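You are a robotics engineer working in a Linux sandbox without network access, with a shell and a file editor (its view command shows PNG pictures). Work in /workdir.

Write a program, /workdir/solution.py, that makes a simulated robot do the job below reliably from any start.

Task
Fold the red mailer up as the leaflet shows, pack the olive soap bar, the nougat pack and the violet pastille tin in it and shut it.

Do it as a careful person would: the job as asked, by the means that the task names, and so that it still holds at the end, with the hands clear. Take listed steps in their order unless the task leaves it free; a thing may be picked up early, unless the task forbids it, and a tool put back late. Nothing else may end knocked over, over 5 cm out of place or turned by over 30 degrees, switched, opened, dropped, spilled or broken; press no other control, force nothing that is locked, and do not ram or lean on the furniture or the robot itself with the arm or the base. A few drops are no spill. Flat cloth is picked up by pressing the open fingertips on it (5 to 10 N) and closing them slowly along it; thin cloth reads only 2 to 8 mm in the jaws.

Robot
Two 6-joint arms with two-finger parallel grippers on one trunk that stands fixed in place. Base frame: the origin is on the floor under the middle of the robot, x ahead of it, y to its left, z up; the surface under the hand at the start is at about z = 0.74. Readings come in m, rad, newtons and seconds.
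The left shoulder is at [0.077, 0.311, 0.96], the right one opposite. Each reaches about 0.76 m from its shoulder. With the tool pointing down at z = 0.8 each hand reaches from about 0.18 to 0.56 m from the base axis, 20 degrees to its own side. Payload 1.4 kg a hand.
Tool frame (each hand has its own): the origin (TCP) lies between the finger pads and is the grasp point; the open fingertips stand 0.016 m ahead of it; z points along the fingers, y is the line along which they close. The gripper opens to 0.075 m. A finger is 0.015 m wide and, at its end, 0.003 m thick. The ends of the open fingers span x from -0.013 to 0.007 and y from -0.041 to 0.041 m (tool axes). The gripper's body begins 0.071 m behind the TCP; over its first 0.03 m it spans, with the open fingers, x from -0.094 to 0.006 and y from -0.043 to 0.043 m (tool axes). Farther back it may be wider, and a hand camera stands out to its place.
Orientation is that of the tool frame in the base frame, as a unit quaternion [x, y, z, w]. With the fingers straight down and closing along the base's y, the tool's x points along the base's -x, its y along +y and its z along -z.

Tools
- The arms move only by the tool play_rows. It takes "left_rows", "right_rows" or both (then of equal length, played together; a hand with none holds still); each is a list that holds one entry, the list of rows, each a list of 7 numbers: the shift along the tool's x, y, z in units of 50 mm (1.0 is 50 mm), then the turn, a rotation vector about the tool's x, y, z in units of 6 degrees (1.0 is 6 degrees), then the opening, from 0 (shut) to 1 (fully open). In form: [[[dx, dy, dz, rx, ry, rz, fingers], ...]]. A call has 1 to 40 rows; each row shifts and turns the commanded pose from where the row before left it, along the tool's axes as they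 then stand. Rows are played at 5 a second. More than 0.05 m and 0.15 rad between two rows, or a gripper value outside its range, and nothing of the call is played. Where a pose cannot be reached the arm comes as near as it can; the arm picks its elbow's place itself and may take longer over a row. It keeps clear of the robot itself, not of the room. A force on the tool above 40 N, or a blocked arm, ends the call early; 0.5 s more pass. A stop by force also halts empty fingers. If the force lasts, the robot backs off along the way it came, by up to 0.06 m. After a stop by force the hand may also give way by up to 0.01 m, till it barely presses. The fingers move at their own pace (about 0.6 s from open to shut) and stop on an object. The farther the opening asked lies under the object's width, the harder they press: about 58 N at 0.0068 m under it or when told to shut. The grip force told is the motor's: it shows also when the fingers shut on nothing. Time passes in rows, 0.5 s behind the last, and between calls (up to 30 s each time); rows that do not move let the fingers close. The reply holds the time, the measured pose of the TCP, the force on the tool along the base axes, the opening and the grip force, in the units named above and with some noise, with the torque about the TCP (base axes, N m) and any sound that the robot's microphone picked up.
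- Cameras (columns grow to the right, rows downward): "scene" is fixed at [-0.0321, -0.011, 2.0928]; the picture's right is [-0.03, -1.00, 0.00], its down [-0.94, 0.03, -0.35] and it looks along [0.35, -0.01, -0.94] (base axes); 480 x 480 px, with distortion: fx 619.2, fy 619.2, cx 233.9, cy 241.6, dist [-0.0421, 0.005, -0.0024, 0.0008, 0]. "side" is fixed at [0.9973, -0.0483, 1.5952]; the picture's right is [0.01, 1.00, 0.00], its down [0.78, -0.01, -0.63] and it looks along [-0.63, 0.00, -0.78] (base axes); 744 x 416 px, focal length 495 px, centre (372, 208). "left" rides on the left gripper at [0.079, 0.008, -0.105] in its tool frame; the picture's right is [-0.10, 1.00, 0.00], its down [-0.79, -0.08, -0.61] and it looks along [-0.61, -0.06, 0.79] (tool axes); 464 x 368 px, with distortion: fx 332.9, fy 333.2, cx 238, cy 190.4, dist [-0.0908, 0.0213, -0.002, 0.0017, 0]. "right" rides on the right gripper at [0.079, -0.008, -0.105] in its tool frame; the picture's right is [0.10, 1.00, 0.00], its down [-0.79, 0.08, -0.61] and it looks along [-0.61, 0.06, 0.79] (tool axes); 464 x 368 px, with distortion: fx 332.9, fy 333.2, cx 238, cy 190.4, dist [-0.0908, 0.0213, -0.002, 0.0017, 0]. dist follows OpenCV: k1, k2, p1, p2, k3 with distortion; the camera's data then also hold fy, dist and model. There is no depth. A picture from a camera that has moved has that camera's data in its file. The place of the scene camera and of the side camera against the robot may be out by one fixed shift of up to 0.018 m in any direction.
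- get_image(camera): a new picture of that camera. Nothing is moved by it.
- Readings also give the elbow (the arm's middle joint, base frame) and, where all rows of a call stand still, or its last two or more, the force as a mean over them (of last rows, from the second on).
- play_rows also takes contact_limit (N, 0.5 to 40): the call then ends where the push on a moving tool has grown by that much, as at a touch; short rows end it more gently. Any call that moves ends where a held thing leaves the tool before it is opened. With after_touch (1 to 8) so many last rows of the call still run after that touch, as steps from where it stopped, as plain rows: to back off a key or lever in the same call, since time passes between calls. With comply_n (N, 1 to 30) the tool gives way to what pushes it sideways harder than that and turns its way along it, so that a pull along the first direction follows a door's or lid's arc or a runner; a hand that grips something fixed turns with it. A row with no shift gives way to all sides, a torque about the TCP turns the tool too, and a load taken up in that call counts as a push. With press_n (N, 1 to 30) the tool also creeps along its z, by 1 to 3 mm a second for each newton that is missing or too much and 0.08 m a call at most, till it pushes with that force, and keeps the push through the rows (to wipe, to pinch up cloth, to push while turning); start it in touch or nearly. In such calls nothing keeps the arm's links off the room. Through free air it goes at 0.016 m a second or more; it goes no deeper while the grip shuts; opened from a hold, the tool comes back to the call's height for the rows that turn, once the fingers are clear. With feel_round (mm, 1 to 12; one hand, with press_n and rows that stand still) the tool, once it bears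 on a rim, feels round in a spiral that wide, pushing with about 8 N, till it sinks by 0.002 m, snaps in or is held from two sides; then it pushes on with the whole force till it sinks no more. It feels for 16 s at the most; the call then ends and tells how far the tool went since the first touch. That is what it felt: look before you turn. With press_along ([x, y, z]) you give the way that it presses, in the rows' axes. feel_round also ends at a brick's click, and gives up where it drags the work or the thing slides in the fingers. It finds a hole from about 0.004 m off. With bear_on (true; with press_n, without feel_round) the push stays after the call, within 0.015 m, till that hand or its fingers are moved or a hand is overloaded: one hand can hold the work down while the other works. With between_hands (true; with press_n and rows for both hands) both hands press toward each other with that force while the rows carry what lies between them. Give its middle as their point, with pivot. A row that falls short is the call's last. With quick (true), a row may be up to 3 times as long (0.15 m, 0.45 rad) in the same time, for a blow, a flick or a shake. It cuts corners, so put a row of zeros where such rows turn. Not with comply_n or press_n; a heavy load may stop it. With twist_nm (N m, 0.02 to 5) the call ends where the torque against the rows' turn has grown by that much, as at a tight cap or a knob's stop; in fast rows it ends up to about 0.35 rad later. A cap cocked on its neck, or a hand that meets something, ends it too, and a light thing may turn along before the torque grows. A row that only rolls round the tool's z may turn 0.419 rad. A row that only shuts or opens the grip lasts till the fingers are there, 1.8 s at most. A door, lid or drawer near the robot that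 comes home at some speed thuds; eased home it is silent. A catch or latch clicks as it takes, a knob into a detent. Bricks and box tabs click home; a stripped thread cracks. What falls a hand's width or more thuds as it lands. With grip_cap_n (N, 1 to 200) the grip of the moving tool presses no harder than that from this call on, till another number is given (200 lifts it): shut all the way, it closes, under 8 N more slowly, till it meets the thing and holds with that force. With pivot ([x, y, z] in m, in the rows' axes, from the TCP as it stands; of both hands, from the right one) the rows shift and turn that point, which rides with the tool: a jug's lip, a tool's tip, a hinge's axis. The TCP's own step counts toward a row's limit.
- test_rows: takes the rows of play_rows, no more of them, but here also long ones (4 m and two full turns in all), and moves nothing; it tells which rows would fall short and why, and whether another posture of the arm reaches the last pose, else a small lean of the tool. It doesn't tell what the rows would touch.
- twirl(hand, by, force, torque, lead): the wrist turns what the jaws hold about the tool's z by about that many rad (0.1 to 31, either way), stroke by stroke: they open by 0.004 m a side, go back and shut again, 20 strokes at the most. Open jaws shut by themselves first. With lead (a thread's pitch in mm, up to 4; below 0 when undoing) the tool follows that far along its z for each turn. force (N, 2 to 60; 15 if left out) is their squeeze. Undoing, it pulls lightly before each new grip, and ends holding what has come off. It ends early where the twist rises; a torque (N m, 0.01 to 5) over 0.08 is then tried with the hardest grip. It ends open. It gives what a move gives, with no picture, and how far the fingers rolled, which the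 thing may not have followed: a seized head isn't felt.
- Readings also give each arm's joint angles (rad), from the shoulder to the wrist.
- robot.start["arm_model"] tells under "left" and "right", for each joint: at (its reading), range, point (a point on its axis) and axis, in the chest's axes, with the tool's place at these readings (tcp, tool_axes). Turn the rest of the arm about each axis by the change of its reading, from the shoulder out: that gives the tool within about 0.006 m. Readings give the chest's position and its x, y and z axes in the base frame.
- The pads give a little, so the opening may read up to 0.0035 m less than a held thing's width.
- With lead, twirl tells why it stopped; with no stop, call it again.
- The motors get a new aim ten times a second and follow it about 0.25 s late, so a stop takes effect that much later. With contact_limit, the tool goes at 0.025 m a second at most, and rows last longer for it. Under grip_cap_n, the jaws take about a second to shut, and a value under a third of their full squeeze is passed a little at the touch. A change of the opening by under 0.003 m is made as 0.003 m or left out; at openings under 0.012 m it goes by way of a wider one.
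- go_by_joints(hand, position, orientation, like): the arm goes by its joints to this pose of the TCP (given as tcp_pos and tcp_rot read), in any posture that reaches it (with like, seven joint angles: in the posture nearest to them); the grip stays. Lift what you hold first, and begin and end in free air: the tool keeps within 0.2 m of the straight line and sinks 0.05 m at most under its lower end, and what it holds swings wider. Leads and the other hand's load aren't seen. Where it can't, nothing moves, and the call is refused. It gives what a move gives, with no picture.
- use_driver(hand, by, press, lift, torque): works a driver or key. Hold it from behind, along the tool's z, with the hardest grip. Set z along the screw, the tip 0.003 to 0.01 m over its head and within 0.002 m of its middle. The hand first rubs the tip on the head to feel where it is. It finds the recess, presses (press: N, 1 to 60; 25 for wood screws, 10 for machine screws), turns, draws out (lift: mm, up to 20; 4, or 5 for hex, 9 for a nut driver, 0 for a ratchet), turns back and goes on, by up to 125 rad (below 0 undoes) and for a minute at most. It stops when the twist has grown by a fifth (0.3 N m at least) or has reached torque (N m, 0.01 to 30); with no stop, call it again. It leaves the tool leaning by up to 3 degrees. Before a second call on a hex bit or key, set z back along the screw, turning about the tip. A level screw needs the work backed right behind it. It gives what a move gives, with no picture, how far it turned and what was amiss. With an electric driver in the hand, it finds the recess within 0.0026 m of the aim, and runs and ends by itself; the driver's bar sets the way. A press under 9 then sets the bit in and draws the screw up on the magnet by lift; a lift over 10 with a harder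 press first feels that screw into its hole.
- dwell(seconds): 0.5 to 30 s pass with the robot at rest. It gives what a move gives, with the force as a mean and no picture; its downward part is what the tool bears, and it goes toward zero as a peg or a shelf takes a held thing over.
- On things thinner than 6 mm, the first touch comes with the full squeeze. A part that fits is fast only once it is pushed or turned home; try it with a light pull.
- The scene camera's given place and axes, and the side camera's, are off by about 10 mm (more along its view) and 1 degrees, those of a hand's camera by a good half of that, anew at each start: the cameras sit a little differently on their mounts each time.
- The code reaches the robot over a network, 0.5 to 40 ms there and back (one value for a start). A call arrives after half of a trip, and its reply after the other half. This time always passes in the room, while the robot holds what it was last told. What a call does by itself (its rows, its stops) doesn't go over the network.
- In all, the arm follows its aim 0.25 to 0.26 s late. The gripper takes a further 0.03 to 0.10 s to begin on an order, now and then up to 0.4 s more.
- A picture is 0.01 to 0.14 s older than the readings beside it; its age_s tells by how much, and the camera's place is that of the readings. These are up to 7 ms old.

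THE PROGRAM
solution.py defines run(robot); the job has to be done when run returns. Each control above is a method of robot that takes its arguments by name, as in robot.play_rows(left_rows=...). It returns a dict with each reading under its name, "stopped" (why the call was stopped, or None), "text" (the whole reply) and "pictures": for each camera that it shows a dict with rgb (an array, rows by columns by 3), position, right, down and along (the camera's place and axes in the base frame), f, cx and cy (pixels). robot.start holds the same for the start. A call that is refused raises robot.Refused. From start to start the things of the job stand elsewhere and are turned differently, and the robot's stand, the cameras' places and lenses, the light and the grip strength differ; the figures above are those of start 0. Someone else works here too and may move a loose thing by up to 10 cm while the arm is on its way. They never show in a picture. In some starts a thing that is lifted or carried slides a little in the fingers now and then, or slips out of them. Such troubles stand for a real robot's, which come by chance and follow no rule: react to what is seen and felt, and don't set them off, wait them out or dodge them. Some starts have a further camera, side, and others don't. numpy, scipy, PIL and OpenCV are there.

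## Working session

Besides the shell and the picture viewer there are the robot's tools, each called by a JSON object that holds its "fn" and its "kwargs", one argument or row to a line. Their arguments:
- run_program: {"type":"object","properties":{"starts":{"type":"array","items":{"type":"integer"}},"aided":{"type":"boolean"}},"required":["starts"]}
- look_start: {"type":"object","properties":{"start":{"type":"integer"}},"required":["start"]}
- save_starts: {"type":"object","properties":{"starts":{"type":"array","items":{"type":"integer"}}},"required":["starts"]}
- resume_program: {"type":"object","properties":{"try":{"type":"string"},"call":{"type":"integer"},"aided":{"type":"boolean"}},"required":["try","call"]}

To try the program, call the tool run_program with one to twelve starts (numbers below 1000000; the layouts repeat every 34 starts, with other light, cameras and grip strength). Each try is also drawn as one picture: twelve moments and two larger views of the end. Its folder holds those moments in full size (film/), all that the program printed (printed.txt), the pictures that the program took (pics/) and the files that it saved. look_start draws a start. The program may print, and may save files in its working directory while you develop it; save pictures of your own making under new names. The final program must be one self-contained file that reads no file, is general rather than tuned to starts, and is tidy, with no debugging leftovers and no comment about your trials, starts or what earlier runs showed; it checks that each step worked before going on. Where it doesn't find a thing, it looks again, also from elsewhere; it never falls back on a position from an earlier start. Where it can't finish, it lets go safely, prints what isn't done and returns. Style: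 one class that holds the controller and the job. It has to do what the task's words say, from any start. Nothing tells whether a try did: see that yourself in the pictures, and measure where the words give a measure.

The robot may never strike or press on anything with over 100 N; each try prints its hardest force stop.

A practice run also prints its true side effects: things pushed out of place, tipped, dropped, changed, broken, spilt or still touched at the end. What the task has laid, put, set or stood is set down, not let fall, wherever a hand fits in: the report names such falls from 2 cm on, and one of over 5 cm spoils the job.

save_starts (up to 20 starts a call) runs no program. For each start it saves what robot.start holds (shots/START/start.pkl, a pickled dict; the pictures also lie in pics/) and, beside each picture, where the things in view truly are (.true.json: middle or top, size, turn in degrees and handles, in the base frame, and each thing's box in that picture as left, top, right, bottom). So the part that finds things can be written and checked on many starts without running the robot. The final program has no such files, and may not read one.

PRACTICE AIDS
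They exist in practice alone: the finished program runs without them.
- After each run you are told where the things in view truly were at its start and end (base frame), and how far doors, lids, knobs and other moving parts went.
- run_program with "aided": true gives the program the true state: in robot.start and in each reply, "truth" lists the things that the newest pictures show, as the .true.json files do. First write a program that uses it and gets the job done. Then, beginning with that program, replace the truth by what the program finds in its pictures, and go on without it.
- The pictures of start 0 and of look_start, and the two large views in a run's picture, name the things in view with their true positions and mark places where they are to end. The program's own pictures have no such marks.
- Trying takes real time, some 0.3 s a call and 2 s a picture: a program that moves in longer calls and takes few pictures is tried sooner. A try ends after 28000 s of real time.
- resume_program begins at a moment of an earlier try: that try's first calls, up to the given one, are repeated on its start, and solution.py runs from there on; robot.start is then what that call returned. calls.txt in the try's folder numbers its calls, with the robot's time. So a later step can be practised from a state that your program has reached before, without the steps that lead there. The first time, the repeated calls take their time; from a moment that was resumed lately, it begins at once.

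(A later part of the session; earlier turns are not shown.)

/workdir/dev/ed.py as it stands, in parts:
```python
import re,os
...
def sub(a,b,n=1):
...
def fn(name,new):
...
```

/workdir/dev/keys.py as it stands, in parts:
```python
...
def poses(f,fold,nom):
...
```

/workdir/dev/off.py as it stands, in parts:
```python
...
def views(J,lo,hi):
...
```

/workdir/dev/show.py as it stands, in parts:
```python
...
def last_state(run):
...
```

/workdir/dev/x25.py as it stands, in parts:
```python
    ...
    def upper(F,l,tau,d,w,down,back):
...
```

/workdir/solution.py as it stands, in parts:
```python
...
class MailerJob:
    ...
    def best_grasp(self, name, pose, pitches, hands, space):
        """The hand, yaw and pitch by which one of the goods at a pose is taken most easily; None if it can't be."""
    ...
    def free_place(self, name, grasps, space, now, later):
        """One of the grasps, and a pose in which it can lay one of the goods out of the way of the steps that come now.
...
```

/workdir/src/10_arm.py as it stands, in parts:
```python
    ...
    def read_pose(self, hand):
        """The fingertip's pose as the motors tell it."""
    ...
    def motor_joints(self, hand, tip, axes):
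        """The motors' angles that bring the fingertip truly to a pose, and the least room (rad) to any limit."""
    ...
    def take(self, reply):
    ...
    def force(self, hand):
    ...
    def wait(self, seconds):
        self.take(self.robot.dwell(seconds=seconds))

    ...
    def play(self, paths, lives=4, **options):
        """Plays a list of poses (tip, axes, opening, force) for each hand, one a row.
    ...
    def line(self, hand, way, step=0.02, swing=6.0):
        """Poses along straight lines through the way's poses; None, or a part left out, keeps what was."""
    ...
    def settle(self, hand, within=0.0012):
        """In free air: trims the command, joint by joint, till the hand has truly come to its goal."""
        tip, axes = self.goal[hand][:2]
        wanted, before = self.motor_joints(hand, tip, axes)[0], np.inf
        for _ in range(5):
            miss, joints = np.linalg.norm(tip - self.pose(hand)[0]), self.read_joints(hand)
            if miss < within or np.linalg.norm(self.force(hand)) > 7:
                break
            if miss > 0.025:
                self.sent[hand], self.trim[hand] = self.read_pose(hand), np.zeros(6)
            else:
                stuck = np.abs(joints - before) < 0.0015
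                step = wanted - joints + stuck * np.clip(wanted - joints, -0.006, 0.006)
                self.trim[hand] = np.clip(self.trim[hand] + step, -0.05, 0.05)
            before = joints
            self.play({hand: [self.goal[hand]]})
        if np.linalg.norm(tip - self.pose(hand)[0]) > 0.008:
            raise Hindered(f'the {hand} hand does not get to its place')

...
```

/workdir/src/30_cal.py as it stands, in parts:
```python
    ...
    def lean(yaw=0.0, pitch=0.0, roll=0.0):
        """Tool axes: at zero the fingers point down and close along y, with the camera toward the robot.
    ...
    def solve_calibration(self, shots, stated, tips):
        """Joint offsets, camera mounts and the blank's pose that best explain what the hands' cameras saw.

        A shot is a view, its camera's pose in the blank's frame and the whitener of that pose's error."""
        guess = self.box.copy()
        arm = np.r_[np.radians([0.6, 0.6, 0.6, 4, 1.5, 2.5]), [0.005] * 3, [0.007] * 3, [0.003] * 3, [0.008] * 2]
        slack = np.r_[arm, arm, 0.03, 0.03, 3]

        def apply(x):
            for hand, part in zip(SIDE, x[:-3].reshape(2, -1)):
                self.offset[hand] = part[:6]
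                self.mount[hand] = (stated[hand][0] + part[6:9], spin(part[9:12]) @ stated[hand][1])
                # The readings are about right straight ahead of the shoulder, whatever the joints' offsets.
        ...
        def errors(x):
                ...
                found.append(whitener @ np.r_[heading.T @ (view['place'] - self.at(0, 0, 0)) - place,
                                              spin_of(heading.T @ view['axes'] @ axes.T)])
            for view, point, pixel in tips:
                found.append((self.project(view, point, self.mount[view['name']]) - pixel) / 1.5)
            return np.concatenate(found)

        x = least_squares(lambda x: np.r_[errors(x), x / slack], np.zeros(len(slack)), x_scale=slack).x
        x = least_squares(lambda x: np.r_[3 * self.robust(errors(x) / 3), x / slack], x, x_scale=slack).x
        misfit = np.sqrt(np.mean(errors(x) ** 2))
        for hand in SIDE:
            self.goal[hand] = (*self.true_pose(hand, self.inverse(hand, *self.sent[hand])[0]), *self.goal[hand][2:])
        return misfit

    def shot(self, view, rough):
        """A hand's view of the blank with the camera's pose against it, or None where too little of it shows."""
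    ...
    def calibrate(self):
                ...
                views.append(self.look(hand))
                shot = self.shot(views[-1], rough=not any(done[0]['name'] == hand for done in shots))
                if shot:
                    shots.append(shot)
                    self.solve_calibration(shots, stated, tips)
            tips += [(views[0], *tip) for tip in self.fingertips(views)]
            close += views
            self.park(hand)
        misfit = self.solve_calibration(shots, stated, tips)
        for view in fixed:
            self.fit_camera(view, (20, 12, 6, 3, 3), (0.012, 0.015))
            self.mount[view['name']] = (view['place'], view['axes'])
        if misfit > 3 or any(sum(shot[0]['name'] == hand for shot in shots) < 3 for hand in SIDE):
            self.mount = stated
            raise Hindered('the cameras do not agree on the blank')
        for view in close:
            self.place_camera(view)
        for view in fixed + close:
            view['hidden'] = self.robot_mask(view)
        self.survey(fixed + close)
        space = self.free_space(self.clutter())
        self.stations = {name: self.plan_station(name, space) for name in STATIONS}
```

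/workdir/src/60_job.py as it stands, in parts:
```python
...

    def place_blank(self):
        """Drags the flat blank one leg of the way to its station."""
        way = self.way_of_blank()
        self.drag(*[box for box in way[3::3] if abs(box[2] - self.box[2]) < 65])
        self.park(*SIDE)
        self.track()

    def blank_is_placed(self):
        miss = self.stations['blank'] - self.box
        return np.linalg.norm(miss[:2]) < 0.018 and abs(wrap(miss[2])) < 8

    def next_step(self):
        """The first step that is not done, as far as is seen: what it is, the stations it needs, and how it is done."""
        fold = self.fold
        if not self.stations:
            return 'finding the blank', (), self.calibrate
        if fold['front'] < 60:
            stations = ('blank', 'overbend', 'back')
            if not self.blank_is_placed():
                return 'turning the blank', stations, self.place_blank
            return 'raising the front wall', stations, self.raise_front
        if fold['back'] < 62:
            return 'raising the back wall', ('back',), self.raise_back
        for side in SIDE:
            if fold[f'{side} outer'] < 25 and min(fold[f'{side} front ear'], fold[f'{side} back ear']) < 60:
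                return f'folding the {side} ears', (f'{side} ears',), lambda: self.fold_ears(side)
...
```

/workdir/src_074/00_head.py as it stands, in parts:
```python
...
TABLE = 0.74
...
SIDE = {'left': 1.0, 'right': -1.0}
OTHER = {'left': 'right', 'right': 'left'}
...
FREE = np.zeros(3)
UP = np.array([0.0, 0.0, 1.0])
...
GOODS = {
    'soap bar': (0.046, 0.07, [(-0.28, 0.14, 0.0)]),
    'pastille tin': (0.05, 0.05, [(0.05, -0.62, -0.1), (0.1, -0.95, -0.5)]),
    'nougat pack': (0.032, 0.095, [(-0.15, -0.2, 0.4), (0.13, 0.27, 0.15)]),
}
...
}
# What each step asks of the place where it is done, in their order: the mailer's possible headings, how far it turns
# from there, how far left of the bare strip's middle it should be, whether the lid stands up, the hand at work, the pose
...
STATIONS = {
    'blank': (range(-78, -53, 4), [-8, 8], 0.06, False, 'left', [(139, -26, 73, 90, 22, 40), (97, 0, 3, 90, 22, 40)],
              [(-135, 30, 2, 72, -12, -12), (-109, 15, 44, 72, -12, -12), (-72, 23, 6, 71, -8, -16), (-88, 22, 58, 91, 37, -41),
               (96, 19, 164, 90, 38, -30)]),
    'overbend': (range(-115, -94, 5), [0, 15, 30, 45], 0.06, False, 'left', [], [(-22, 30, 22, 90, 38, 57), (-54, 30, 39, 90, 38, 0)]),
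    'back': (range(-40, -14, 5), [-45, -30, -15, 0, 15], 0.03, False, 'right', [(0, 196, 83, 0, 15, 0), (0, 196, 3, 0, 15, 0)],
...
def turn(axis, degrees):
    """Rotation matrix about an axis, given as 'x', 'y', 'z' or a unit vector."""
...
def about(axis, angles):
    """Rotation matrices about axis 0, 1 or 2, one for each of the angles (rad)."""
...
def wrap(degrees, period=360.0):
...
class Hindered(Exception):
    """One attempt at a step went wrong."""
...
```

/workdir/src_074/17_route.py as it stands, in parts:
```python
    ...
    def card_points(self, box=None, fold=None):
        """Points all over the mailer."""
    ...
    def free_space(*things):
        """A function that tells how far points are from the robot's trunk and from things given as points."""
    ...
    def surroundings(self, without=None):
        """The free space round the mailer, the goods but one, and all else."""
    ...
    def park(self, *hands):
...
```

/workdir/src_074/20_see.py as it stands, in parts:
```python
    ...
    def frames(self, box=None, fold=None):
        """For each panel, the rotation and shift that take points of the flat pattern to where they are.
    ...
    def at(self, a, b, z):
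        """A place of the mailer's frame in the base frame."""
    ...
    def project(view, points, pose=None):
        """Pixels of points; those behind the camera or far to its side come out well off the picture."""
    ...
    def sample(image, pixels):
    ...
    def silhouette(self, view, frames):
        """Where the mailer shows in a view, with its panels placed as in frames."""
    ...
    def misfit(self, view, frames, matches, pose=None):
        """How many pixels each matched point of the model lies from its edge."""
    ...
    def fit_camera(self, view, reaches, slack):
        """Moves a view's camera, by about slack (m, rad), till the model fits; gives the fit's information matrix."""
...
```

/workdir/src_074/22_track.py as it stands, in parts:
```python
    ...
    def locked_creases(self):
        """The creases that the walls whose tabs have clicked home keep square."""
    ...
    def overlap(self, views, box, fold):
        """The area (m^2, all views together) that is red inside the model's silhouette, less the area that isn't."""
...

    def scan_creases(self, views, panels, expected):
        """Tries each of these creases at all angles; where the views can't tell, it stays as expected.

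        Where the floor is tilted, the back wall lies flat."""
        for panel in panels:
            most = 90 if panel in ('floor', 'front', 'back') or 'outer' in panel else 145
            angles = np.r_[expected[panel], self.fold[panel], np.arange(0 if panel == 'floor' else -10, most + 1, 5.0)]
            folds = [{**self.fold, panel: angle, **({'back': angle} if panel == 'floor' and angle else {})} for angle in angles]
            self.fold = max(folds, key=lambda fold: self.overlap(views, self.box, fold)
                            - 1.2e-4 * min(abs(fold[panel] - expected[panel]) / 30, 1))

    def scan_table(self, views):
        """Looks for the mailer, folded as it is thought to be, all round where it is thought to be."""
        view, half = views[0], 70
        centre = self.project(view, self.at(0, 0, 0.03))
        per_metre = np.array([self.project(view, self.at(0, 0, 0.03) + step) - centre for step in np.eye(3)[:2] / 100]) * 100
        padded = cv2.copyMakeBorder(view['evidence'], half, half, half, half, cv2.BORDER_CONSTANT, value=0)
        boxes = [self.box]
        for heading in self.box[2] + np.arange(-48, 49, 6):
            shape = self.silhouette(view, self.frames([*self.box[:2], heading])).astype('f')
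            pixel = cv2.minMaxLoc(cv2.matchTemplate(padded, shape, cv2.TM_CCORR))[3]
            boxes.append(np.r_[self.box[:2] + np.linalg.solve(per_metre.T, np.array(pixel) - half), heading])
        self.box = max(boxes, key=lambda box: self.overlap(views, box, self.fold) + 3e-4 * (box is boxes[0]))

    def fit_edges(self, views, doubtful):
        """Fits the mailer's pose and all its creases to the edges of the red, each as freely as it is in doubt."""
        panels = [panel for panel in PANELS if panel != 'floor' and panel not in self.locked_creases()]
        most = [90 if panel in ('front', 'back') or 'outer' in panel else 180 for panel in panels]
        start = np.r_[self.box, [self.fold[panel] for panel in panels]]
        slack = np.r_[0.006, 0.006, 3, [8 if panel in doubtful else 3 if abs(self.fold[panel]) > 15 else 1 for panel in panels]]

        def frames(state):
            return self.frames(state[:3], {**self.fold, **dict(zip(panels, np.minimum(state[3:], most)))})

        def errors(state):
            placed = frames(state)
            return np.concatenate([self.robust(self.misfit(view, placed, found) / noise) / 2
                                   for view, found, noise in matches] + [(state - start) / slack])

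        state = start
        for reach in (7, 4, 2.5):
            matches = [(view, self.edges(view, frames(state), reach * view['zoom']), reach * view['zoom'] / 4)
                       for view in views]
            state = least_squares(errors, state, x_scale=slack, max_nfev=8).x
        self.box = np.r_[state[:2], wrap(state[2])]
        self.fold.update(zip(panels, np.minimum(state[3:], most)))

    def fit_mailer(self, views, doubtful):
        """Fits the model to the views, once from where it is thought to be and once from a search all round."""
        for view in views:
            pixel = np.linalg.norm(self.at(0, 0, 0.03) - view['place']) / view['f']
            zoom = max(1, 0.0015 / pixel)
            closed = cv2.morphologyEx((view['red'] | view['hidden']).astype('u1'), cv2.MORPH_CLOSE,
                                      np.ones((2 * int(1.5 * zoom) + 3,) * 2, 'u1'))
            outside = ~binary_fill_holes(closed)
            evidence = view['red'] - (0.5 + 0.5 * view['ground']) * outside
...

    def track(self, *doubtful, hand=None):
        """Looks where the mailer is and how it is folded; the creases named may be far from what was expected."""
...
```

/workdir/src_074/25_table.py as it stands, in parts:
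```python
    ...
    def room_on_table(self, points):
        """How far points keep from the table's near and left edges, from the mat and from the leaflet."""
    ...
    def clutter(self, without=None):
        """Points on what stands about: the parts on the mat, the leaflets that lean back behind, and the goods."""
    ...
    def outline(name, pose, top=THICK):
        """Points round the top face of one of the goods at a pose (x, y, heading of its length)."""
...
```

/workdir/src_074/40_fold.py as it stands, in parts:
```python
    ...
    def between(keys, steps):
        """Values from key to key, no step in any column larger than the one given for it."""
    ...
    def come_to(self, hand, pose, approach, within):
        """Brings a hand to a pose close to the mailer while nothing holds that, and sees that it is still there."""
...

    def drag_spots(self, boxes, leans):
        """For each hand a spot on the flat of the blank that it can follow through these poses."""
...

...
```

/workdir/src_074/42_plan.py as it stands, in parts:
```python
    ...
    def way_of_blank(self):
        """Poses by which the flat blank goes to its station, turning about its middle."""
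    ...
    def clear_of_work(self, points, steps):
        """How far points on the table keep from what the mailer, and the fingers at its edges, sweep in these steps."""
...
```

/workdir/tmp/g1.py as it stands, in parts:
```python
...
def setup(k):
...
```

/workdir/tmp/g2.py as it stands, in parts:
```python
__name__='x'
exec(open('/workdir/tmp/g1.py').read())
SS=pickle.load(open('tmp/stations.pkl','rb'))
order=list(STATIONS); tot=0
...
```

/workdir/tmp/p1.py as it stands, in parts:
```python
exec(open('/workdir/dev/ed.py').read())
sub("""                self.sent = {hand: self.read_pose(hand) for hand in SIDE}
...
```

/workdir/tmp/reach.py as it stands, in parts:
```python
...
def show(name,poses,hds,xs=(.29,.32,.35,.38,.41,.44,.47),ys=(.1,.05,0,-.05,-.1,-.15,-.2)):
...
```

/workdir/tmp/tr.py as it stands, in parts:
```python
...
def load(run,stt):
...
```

```bash
cd /workdir && cat > tmp/p2.py <<'E'
exec(open('/workdir/dev/ed.py').read())
sub("""            if miss < within or np.linalg.norm(self.force(hand)) > 7:
                break
""","""            if miss < within or np.linalg.norm(self.force(hand)) > (4 if miss > 0.025 else 10):
                break
""")
sub("""        self.take(self.robot.dwell(seconds=seconds))""","""        if self.take(self.robot.dwell(seconds=seconds))['stopped']:
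            self.sent = {hand: self.read_pose(hand) for hand in SIDE}""")
sub("""        misfit = np.sqrt(np.mean(errors(x) ** 2))
""","""        misfits = np.sqrt(np.mean(errors(x)[:6 * len(shots)].reshape(-1, 6) ** 2, axis=1))
""")
sub("""*self.goal[hand][2:])
        return misfit""","""*self.goal[hand][2:])
        return misfits""")
sub("""        A shot is a view, its camera's pose in the blank's frame and the whitener of that pose's error.\"\"\"""",
"""        A shot is a view, its camera's pose in the blank's frame and the whitener of that pose's error.
        Gives each shot's misfit.\"\"\"""")
sub("""        misfit = self.solve_calibration(shots, stated, tips)
        for view in fixed:
            self.fit_camera(view, (20, 12, 6, 3, 3), (0.012, 0.015))
            self.mount[view['name']] = (view['place'], view['axes'])
        if misfit > 3 or any(sum(shot[0]['name'] == hand for shot in shots) < 3 for hand in SIDE):
            self.mount = stated
            raise Hindered('the cameras do not agree on the blank')
""","""        while True:
            if any(sum(shot[0]['name'] == hand for shot in shots) < 3 for hand in SIDE):
                self.mount = stated
                raise Hindered('the cameras do not agree on the blank')
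            misfits = self.solve_calibration(shots, stated, tips)
            if misfits.max() < 3:
                break
            del shots[misfits.argmax()]
        for view in fixed:
            self.fit_camera(view, (20, 12, 6, 3, 3), (0.012, 0.015))
            self.mount[view['name']] = (view['place'], view['axes'])
""")
# tracker
fn('scan_creases','''
    def scan_creases(self, views, panels, expected):
        """Tries each of these creases at all angles; where the views can't tell, it stays as expected.

        The silhouette tells, and so does a panel's pale cut edge. Where the floor is tilted, the back wall lies flat."""
        def merit(fold, panel):
            axes, origin = self.frames(fold=fold)[panel]
            rim = self.rim[panel][0] @ axes.T + origin
            cut = sum(self.sample(view['cut'], self.project(view, rim)).sum() for view in views)
            return self.overlap(views, self.box, fold) + CUTW * cut - PRIOR * min(abs(fold[panel] - expected[panel]) / 30, 1)

        for panel in panels:
            angles = np.r_[expected[panel], self.fold[panel], np.arange(-10 * (panel != 'floor'), self.most(panel) + 1, 5.0)]
            folds = [{**self.fold, panel: angle, **({'back': angle} if panel == 'floor' and angle else {})} for angle in angles]
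            self.fold = max(folds, key=lambda fold: merit(fold, panel))

    @staticmethod
    def most(panel):
        """The largest angle that a crease is looked for at."""
        return 90 if panel in ('floor', 'front', 'back') or 'outer' in panel else 95 if panel == 'lid' else 135
''')
sub("""        most = [90 if panel in ('front', 'back') or 'outer' in panel else 180 for panel in panels]
""","""        most = [self.most(panel) for panel in panels]
""")
sub("""    def scan_table(self, views):
        \"\"\"Looks for the mailer, folded as it is thought to be, all round where it is thought to be.\"\"\"
        view, half = views[0], 70
""","""    def scan_table(self, views, turned=48):
        \"\"\"Looks for the mailer, folded as it is thought to be, round where it is thought to be and turned by so much.\"\"\"
        view, half = views[0], 70
""")
sub("np.arange(-48, 49, 6)","np.arange(-turned, turned + 1, 6)")
fn('fit_mailer','''
    def weigh(self, view):
        """Adds to a view what each pixel says for the mailer being there, and where thin pale lines cross the red."""
        pixel = np.linalg.norm(self.at(0, 0, 0.03) - view['place']) / view['f']
        zoom = max(1, 0.0015 / pixel)
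        thin, wide = (np.ones((2 * int(1.5 * zoom) + more,) * 2, 'u1') for more in (1, 3))
        closed = cv2.morphologyEx((view['red'] | view['hidden']).astype('u1'), cv2.MORPH_CLOSE, wide)
        outside = ~binary_fill_holes(closed)
        inner = cv2.erode((~outside).astype('u1'), thin) if ERODE else 1
        evidence = view['red'] * inner - (0.5 + 0.5 * view['ground']) * (cv2.erode(outside.astype('u1'), thin) if ERODE else outside)
        cut = (cv2.morphologyEx(view['red_green'], cv2.MORPH_BLACKHAT, wide) > 0.2) & ~outside & ~view['hidden']
        view.update(zoom=zoom, evidence=(evidence * pixel ** 2).astype('f'), ground=~(view['red'] | view['hidden']),
                    cut=cv2.blur(cv2.dilate(cut.astype('f'), thin), wide.shape))

    def fit_mailer(self, views, doubtful):
        """Fits the model to the views from where it is thought to be, and from ever wider searches.

        Gives the share of the red that the fit explains."""
        for view in views:
            self.weigh(view)
        red = sum(float(np.maximum(view['evidence'], 0).sum()) for view in views)
        locked = self.locked_creases()
        box, expected, fits = self.box, {**self.fold, **locked}, []
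        doubtful = [panel for panel in doubtful if panel not in locked]
        for turned, enough in ((0, 2 if doubtful else 0.85), (48, 0.85), (180, 0)):
            self.box, self.fold = box, dict(expected)
            if turned:
                self.scan_table(views, turned)
            self.scan_creases(views, doubtful, expected)
            self.scan_table(views)
            self.scan_creases(views, doubtful, expected)
            self.fit_edges(views, doubtful)
            fits.append(((self.overlap(views, self.box, self.fold) - 2e-6 * turned) / red, self.box, self.fold))
            if max(fit[0] for fit in fits) > enough:
                break
        share, self.box, self.fold = max(fits, key=lambda fit: fit[0])
        return share
''')
E
python3 tmp/p2.py; cat dev/data.py | head -30
cat > dev/refit.py <<'E'
# refit.py RUN starts 'settings' : re-run the tracker on saved fits; print creases that are off by >12 deg
exec(open('/workdir/dev/show.py').read().split("if __name__")[0])
import sys
exec(sys.argv[3]); only=sys.argv[4] if len(sys.argv)>4 else 'doubt'
S=lambda n:(''.join(w[0] for w in n.split()).upper() if ' ' in n else n)
for st in sys.argv[2].split(','):
    run=sys.argv[1]+'_start'+st; J=last_state(run); F=pickle.load(open(J.dir+'/fits.pkl','rb')); V={v['n']:v for v in pickle.load(open(J.dir+'/views.pkl','rb'))}; out=[]; shares=[]
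    def one(n):
        p=V[n]['pic']; J.read_joints=lambda h:p['joints'][h]; J.width=lambda h:p['width'][h]; return dict(J.view(V[n]['name'],p),n=n)
    for i,f in enumerate(F):
        if only=='doubt' and not f['doubtful']: continue
        J.box,J.fold=f['before'][0].copy(),dict(f['before'][1]); J.latched={s:all(f['after'][1][s+' '+p]==90 for p in('top','inner','front ear')) for s in SIDE}
        q=J.fit_mailer([one(n) for n in f['views']],f['doubtful']); n0=min(f['views']); shares.append(q)
        if 'red mailer' not in f['T']: continue
        m=f['T']['red mailer']; e=J.box-[m['centre'][0]-.002,m['centre'][1],m['yaw']+90]; bad=[]
        if max(abs(e[:2]))>.004 or abs(wrap(e[2]))>2: bad.append('box(%.0f %.0f %.0f)'%(e[0]*1e3,e[1]*1e3,wrap(e[2])))
        for k in f['doubtful']:
            g=next((g for g in F[i:i+2] if g['age'].get(k,0)>=n0),None)
            if g and k!='floor' and k not in J.locked_creases() and abs(g['T'][k]['now']-J.fold[k])>13: bad.append('%s=%.0f/%.0f'%(S(k),g['T'][k]['now'],J.fold[k]))
        if bad or q<.85: out.append('#%d q%.2f '%(max(f['views']),q)+' '.join(bad))
    print(st,'q',np.round(np.percentile(shares,[0,10,50]),2),' | '.join(out),flush=True)
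E
(timeout 550 python3 dev/refit.py 074 18,28,4,6,14 'CUTW=3e-5;PRIOR=1.2e-4;ERODE=1' > tmp/r1.txt 2>&1 & timeout 550 python3 dev/refit.py 074 18,28,4,6,14 'CUTW=3e-5;PRIOR=1.2e-4;ERODE=0' > tmp/r2.txt 2>&1; wait); cat tmp/r1.txt; echo; cat tmp/r2.txt
```

```text
# offline data: start pictures with cameras fitted on the true blank
import sys,pickle,json,os,glob,numpy as np,importlib.util
os.chdir('/workdir')
src=''.join(open(f).read() for f in sorted(glob.glob('src/*.py'))); exec(compile(src,'src','exec'))
class Stub:
    class Refused(Exception): pass
    def __init__(s,st): s.start=dict(pickle.load(open(f'shots/{st}/start.pkl','rb')),text='')
def truth(st):
    T={}
    for f in glob.glob(f'shots/{st}/pics/*.true.json'):
        t=json.load(open(f)); T.update({x['name']:x for x in (t if isinstance(t,list) else t['things'])})
    return T
def start(st):
    J=MailerJob(Stub(st)); T=truth(st); m=T['red mailer']; J.box=np.array([*m['centre'][:2],wrap(m['yaw']+90)])
    V=[J.view(n,J.robot.start['pictures'][n]) for n in J.fixed]
    for v in V: J.fit_camera(v,(20,12,6,3,3),(.012,.015)); J.mount[v['name']]=(v['place'],v['axes'])
    return J,V,T
18 q [0.63 0.67 0.74] #130 q0.84  | #225 q0.82  | #246 q0.80  | #256 q0.80  | #276 q0.67 box(5 -1 2) | #294 q0.72  | #305 q0.75  | #435 q0.73  | #484 q0.67 LW=23/79 | #508 q0.70  | #527 q0.73  | #547 q0.72  | #576 q0.67 box(6 1 -0) | #589 q0.63 
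28 q [0.65 0.66 0.75] #123 q0.81  | #242 q0.80  | #263 q0.75  | #270 q0.76  | #292 q0.73  | #310 q0.73  | #321 q0.74  | #426 q0.66  | #445 q0.65  | #474 q0.66  | #485 q0.66  | #502 q0.66 LW=89/110
4 q [-0.    0.    0.84] #261 q0.84  | #292 q0.77 box(4 9 1) RT=30/-1 RI=93/42 | #295 q-0.00 box(-207 436 -52) RO=18/71 RT=24/6 RI=91/30 | #301 q0.00 box(-139 518 -27) RO=17/71 RT=25/6 RI=91/30 | #311 q0.00 box(-138 518 -26) RO=17/71 RT=25/6 RI=91/30 | #321 q0.00 box(-138 518 -26) RO=17/71 RT=25/6 RI=91/30
6 q [0.63 0.66 0.72] #231 q0.83  | #257 q0.83  | #267 q0.81  | #289 q0.71  | #307 q0.73  | #315 q0.71  | #429 q0.63 LW=46/135 | #450 q0.66  | #475 q0.70  | #491 q0.71  | #506 q0.66 lid=90/70 | #522 q0.72 lid=90/73 LW=-40/-14 | #535 q0.72 lid=90/75 flap=90/107 | #549 q0.66 flap=101/85
14 q [0.9 0.9 0.9] #164 q0.90 RBE=0/13 RW=0/21

18 q [0.58 0.61 0.69] #130 q0.80  | #205 q0.84  | #225 q0.77  | #246 q0.76  | #256 q0.76  | #276 q0.61 box(5 -1 2) | #294 q0.66  | #305 q0.70  | #435 q0.68  | #484 q0.62 LW=23/79 | #508 q0.65  | #527 q0.68  | #547 q0.67  | #576 q0.62 box(6 1 -0) | #589 q0.58 
28 q [0.6  0.61 0.7 ] #96 q0.84  | #123 q0.77  | #222 q0.84  | #242 q0.75  | #263 q0.70  | #270 q0.71  | #292 q0.68  | #310 q0.68  | #321 q0.69  | #426 q0.61  | #445 q0.60  | #474 q0.61  | #485 q0.61 flap=99/82 | #502 q0.61 LW=89/105
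4 q [-0.   0.   0.8] #150 q0.82  | #198 q0.84  | #218 q0.84  | #261 q0.80  | #292 q0.73 box(4 9 1) RT=30/-1 RI=93/42 | #295 q-0.00 box(-140 519 -28) RO=18/71 RT=24/6 RI=91/30 | #301 q0.00 box(-139 518 -27) RO=17/71 RT=25/6 RI=91/30 | #311 q0.00 box(-138 518 -26) RO=17/71 RT=25/6 RI=91/30 | #321 q0.00 box(-138 518 -26) RO=17/71 RT=25/6 RI=91/30
6 q [0.58 0.61 0.66] #132 q0.81  | #161 q0.83  | #212 q0.84  | #231 q0.78  | #257 q0.78  | #267 q0.76  | #289 q0.65  | #307 q0.68  | #315 q0.65  | #429 q0.58 LW=46/135 | #450 q0.61  | #475 q0.64  | #491 q0.65  | #506 q0.61 lid=90/70 flap=90/117 | #522 q0.66 lid=90/73 flap=90/106 LW=-40/-14 | #535 q0.66 lid=90/75 flap=90/107 | #549 q0.60 flap=101/86
14 q [0.86 0.86 0.86] #164 q0.86 RBE=0/17 RW=0/21
```

```bash
cd /workdir && cat > tmp/p3.py <<'E'
exec(open('/workdir/dev/ed.py').read())
sub("CUTW * cut - PRIOR *","3e-5 * cut - 1.2e-4 *")
sub("""        inner = cv2.erode((~outside).astype('u1'), thin) if ERODE else 1
        evidence = view['red'] * inner - (0.5 + 0.5 * view['ground']) * (cv2.erode(outside.astype('u1'), thin) if ERODE else outside)
""","""        well_in, well_out = (cv2.erode(part.astype('u1'), thin) for part in (~outside, outside))
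        evidence = view['red'] * well_in - (0.5 + 0.5 * view['ground']) * well_out
""")
fn('fit_mailer','''
    def fit_mailer(self, views, doubtful):
        """Fits the model to the views from where it is thought to be, then from wider searches till it agrees with them."""
        for view in views:
            self.weigh(view)
        locked = self.locked_creases()
        box, expected, fits = self.box, {**self.fold, **locked}, []
        doubtful = [panel for panel in doubtful if panel not in locked]
        for turned in (0, 48, 180):
            self.box, self.fold = box, dict(expected)
            if turned:
                self.scan_table(views, turned)
            self.scan_creases(views, doubtful, expected)
            self.scan_table(views)
            self.scan_creases(views, doubtful, expected)
            self.fit_edges(views, doubtful)
            fits.append((self.overlap(views, self.box, self.fold) - 2e-6 * turned, self.box, self.fold))
            _, self.box, self.fold = max(fits, key=lambda fit: fit[0])
            agreement = self.agreement(views)
            if agreement > 0.95 and (turned or not doubtful):
                return
        if agreement < 0.7:
            self.box, self.fold = box, expected
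            raise Hindered('the mailer does not look as it should')

    def agreement(self, views):
        """One where the views show red all over the model's silhouette, zero where they do so on half of it."""
        covered = np.concatenate([view['evidence'][self.silhouette(view, self.frames()) > 0] for view in views])
        return covered.sum() / (np.abs(covered).sum() + 1e-4)
''')
E
python3 tmp/p3.py
python3 - <<'E'
t=open('/workdir/dev/refit.py').read()
t=t.replace("q=J.fit_mailer([one(n) for n in f['views']],f['doubtful']); n0","vs=[one(n) for n in f['views']]\n        try: J.fit_mailer(vs,f['doubtful'])\n        except Hindered: out.append('H')\n        q=J.agreement(vs); n0").replace("q<.85","q<.95")
open('/workdir/dev/refit.py','w').write(t)
E
(timeout 570 python3 dev/refit.py 074 14,4,18 'pass' all > tmp/r1.txt 2>&1 & timeout 570 python3 dev/refit.py 074 2,15,8 'pass' all > tmp/r2.txt 2>&1; wait); cat tmp/r1.txt; echo; cat tmp/r2.txt
```

```text
14 q [0.92 0.96 1.  ] #155 q0.92 box(-78 52 117) | #164 q1.00 RBE=0/13 RW=0/21
4 q [-1.    0.    0.99] #292 q0.93 box(4 9 1) RT=30/-1 RI=93/42 | H | #295 q-1.00 box(191 509 -34) RO=18/71 RT=24/6 RI=91/30 | H | #301 q0.00 box(-139 518 -27) RO=17/71 RT=25/6 RI=91/30 | H | #311 q0.00 box(-138 518 -26) RO=17/71 RT=25/6 RI=91/30 | H | #321 q0.00 box(-138 518 -26) RO=17/71 RT=25/6 RI=91/30
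18 q [0.92 0.95 0.98] #276 q0.98 box(5 -1 2) | #484 q0.99 LW=23/79 | #496 q0.92  | #558 q0.93 box(5 2 0) | #561 q0.93 box(5 2 -0) | #576 q0.95 box(6 1 -0) | #580 q0.92 box(5 1 -0)

2 q [0.94 0.96 0.98] #441 q0.95 LW=91/119 | #451 q0.95  | #464 q0.94  | #521 q0.99 lid=74/95 LW=90/125 | #536 q0.99 flap=99/131 RW=89/111 | #552 q0.99 flap=95/115
15 q [0.97 0.99 0.99] 
8 q [0.86 0.89 0.96] #363 q0.96 box(4 -1 -0) | #371 q0.97 box(-4 0 -1) | #413 q0.95  | #425 q0.95  | #439 q0.93  | #452 q0.94  | #466 q0.94  | #481 q0.88  | #492 q0.90  | #507 q0.87  | #511 q0.95  | #515 q0.94  | #526 q0.89 box(5 2 -1) | #530 q0.88  | #534 q0.90  | #546 q0.92 box(4 0 0) | #549 q0.89  | #553 q0.89  | #565 q0.92 box(4 1 0) | #569 q0.96 box(2 0 2) | #575 q0.91 box(6 1 0) | #578 q0.91  | #591 q0.93 box(6 1 0) | #594 q0.86 
```

```bash
cd /workdir && cat > tmp/p4.py <<'E'
exec(open('/workdir/dev/ed.py').read())
sub("agreement > 0.95 and","agreement > 0.93 and")
sub("""# What each step asks""","""# The nooks in the blank's outline that a fingertip fits into: a, b (mm), the heading in which each opens, and the panel
# that has to lie flat for it.
NOOKS = [(-112, 0, 180, 'front')] + [(a, s * b, s * out, panel) for s in (1, -1) for a, b, out, panel in (
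    (-61.5, 145.5, 135, 'front'), (61.5, 145.5, 45, 'floor'), (121.5, 106, 80, 'lid'), (223, 84.5, 55, 'lid'))]
# What each step asks""")
fn('drag_spots','''
    def stances(self, hand, nook, boxes, space):
        """The best ways for a fingertip to stand in a nook while the blank goes through these poses.

        Gives for each the tool's axes, and pose by pose the motors' angles and how easily it is taken."""
        tips = boxes * [1, 1, 0] + about(2, np.radians(boxes[:, 2])) @ [nook[0] / 1000, nook[1] / 1000, TABLE]
        leans = np.array(list(itertools.product(SIDE[hand] * np.arange(-120, 61, 20), (0, -12, 12, -24, 24, -34, 34))))
        axes = np.array([self.lean(yaw, 0, roll) for yaw, roll in leans])[:, None]
        room = np.minimum(self.room_on_table(tips).min(axis=0), space(tips + 0.016 * UP) - 0.008)
        ease = np.minimum(self.ease(hand, tips, axes, space), 10 * room)
        ease[:, 0] = np.minimum(ease[:, 0], self.ease(hand, tips[0] + 0.04 * UP, axes[:, 0], space))
        ease = np.minimum.accumulate(np.minimum(ease, 0.3 - np.abs(leans[:, 1:]) / 200), axis=1)
        best = np.argsort(-(ease > 0.06).sum(axis=1) - np.maximum(ease, 0).mean(axis=1))[:8]
        return axes[best, 0], self.motor_joints(hand, tips, axes[best])[0], ease[best]

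    def nook_grip(self, boxes):
        """Through how many of these poses two fingertips can take the blank between them, and their nooks and axes."""
        card, frames = self.card_points(), self.frames()
        space = self.free_space(self.clutter(), card[card[:, 2] > TABLE + 0.02])
        nooks = [nook for nook in NOOKS if frames[nook[3]][0][2, 2] > 0.99]
        stances = {(hand, nook): self.stances(hand, nook, boxes, space) for hand in SIDE for nook in nooks}
        best = (0, 0, None)
        for left, right in itertools.permutations(nooks, 2):
            way = np.degrees(np.arctan2(left[1] - right[1], left[0] - right[0]))
            slant = max(abs(wrap(way - left[2])), abs(wrap(way + 180 - right[2])))
            if slant > 46:
                continue
            axes, joints, ease = zip(stances['left', left], stances['right', right])
            apart = self.apart({'left': joints[0][:, None], 'right': joints[1]})
            ease = np.minimum.accumulate(np.minimum(np.minimum(ease[0][:, None], ease[1]), 5 * apart), axis=-1)
            lasts = (ease > 0.06).sum(axis=-1)
            scores = lasts * (1 - max(slant - 36, 0) / 25) + 10 * np.where(ease > 0.06, ease, 0.3).min(axis=-1) * (lasts > 0)
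            i, j = np.unravel_index(scores.argmax(), scores.shape)
            best = max(best, (scores[i, j], lasts[i, j], {'left': (left, axes[0][i]), 'right': (right, axes[1][j])}),
                       key=lambda choice: choice[0])
        return best[1:]
''')
fn('drag','''
    def drag(self, boxes, grip):
        """Slides the flat blank through these poses between two fingertips that stand on the table in its nooks."""
        def place(hand, out=0.0):
            (a, b, heading, _), axes = grip[hand]
            return self.at(a / 1000, b / 1000, 0) + out * turn('z', self.box[2] + heading)[:, 0] + 0.0025 * axes[:, 0]

        def push(hand):
            across = place(OTHER[hand]) - place(hand)
            return 3 * across / np.linalg.norm(across) - 3.5 * UP

        for hand in SIDE:
            self.come_to(hand, (place(hand, 0.014) + 0.012 * UP, grip[hand][1], 0.0), -0.03 * UP, 0.002)
        paths = {hand: self.line(hand, [(place(hand, 0.014),), (None, None, None, -3.5 * UP), (None,),
                                        (place(hand), None, None, push(hand)), (None,)], 0.0061) for hand in SIDE}
        self.play(paths)
        paths = {hand: [path[-1]] for hand, path in paths.items()}
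        for self.box in self.between(boxes, [0.008, 0.008, 2.5]):
            for hand, path in paths.items():
                way = place(hand) - path[-1][0]
                path.append((place(hand), grip[hand][1], 0.0, push(hand) + 2.5 * way / (np.linalg.norm(way) + 0.001)))
        self.play(paths)
        self.play({hand: self.line(hand, [(None, None, None, FREE), (place(hand, 0.008) + 0.008 * UP,),
                                          (place(hand, 0.008) + 0.04 * UP,)]) for hand in SIDE})
''')
fn('place_blank','''
    def place_blank(self):
        """Drags the flat blank as far along the way to its station as one grip lasts."""
        way = np.array(self.way_of_blank())
        lasts, grip = self.nook_grip(way)
        if lasts < 3:
            raise Hindered('the blank is out of reach')
        self.drag(way[:lasts], grip)
        self.park(*SIDE)
        self.track()
''')
E
python3 tmp/p4.py
cat > tmp/g3.py <<'E'
__name__='x'
exec(open('/workdir/tmp/g1.py').read())
SS=pickle.load(open('tmp/stations.pkl','rb'))
order=list(STATIONS)
import sys
for k in list(L)[int(sys.argv[1])::2]:
    J=setup(k); J.stations=SS[k]; out=['(%.0f %.0f %.0f)'%(J.box[0]*1e3,J.box[1]*1e3,J.box[2])]
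    now=('blank','overbend','back'); later=order[:order.index('packing')]; t0=time.time()
    for leg in range(6):
        if J.blank_is_placed(): break
        for rep in range(2):
          for n in GOODS:
            g=J.goods[n]
            if J.clear_of_work(J.outline(n,g),now).min()<.002:
                sp=J.surroundings(n); G=[b for p in (15,30,42,0) for b in [J.best_grasp(n,g,[p],SIDE,sp)] if b]
                try: gr,J.goods[n]=J.free_place(n,G or [('left' if g[1]>0 else 'right',0,15)],sp,now,later); out.append(n[0])
                except Hindered: out.append(n[0]+'NONE')
        way=np.array(J.way_of_blank()); lasts,grip=J.nook_grip(way)
        if lasts<3: out.append('FAIL%d'%lasts); break
        out.append('%d[%s]'%(lasts,' '.join('%d%s/%.0f'%(g[0][0],'+-'[g[0][1]<0],np.degrees(np.arccos(-g[1][2,2]))) for g in grip.values()))); J.box=way[lasts-1]
    print(k,*out,'%.0fs'%(time.time()-t0),flush=True)
E
(timeout 570 python3 tmp/g3.py 0 > tmp/r1.txt 2>&1 & timeout 570 python3 tmp/g3.py 1 > tmp/r2.txt 2>&1; wait); cat tmp/r1.txt tmp/r2.txt
```

```text
0 (360 -84 -1) p 25[-61+/0 61-/0] 1s
2 (310 -9 -18) s p n 25[-61+/0 61-/0] 2s
4 (475 90 -34) s p n 25[-61+/0 61-/0] 2s
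6 (417 -80 0) s 25[-61+/0 61-/0] 1s
8 (438 67 15) s n 25[-61+/0 61-/12] 2s
10 (328 44 4) s p 25[-61+/0 61-/0] 2s
12 (463 -247 88) p 25[61+/24 -61-/12] 1s
14 (531 -176 166) s p n 25[121-/24 121+/24] 4s
16 (335 3 6) s 25[-61+/0 61-/0] 1s
18 (465 78 -5) p 25[-61+/12 121-/24] 1s
20 (387 35 -13) s 25[-61+/0 61-/0] 1s
22 (453 -53 -9) 25[-61+/0 121-/0] 1s
24 (379 -58 -16) p 25[-61+/0 61-/0] 1s
26 (415 -55 -15) s n 25[-61+/0 61-/0] 2s
28 (485 -128 -22) s 25[-61+/12 121-/0] 1s
30 (401 -76 -7) p 25[-61+/0 121-/0] 1s
32 (500 -54 -117) 25[121-/34 121+/24] 1s
1 (401 63 28) s p 25[-61+/0 61-/12] 2s
3 (460 -189 114) s 25[121+/34 121-/12] 1s
5 (392 13 -18) s 25[-61+/0 61-/0] 1s
7 (364 35 -15) s 25[-61+/0 61-/0] 1s
9 (510 110 -114) s n 25[-61+/34 121-/0] 1s
11 (531 -88 163) s p 25[121-/24 121+/24] 2s
13 (485 33 155) s p 24[121-/12 121+/34] 2s
15 (355 -54 29) n 25[121+/24 121-/12] 1s
17 (445 2 -13) s 25[-61+/0 121-/0] 1s
19 (394 -47 -9) s 25[-61+/0 61-/0] 1s
21 (337 -103 -12) 25[-61+/0 61-/0] 1s
23 (407 75 -8) s p 25[-61+/0 61-/0] 1s
25 (389 -15 -20) s n 25[-61+/0 61-/0] 2s
27 (456 24 -6) p 25[-61+/12 121-/12] 1s
29 (373 33 -91) 25[-61+/0 121-/0] 1s
31 (433 68 -40) n 25[-61+/0 61-/0] 1s
33 (492 -77 100) s p n 25[121+/24 121-/34] 2s
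```

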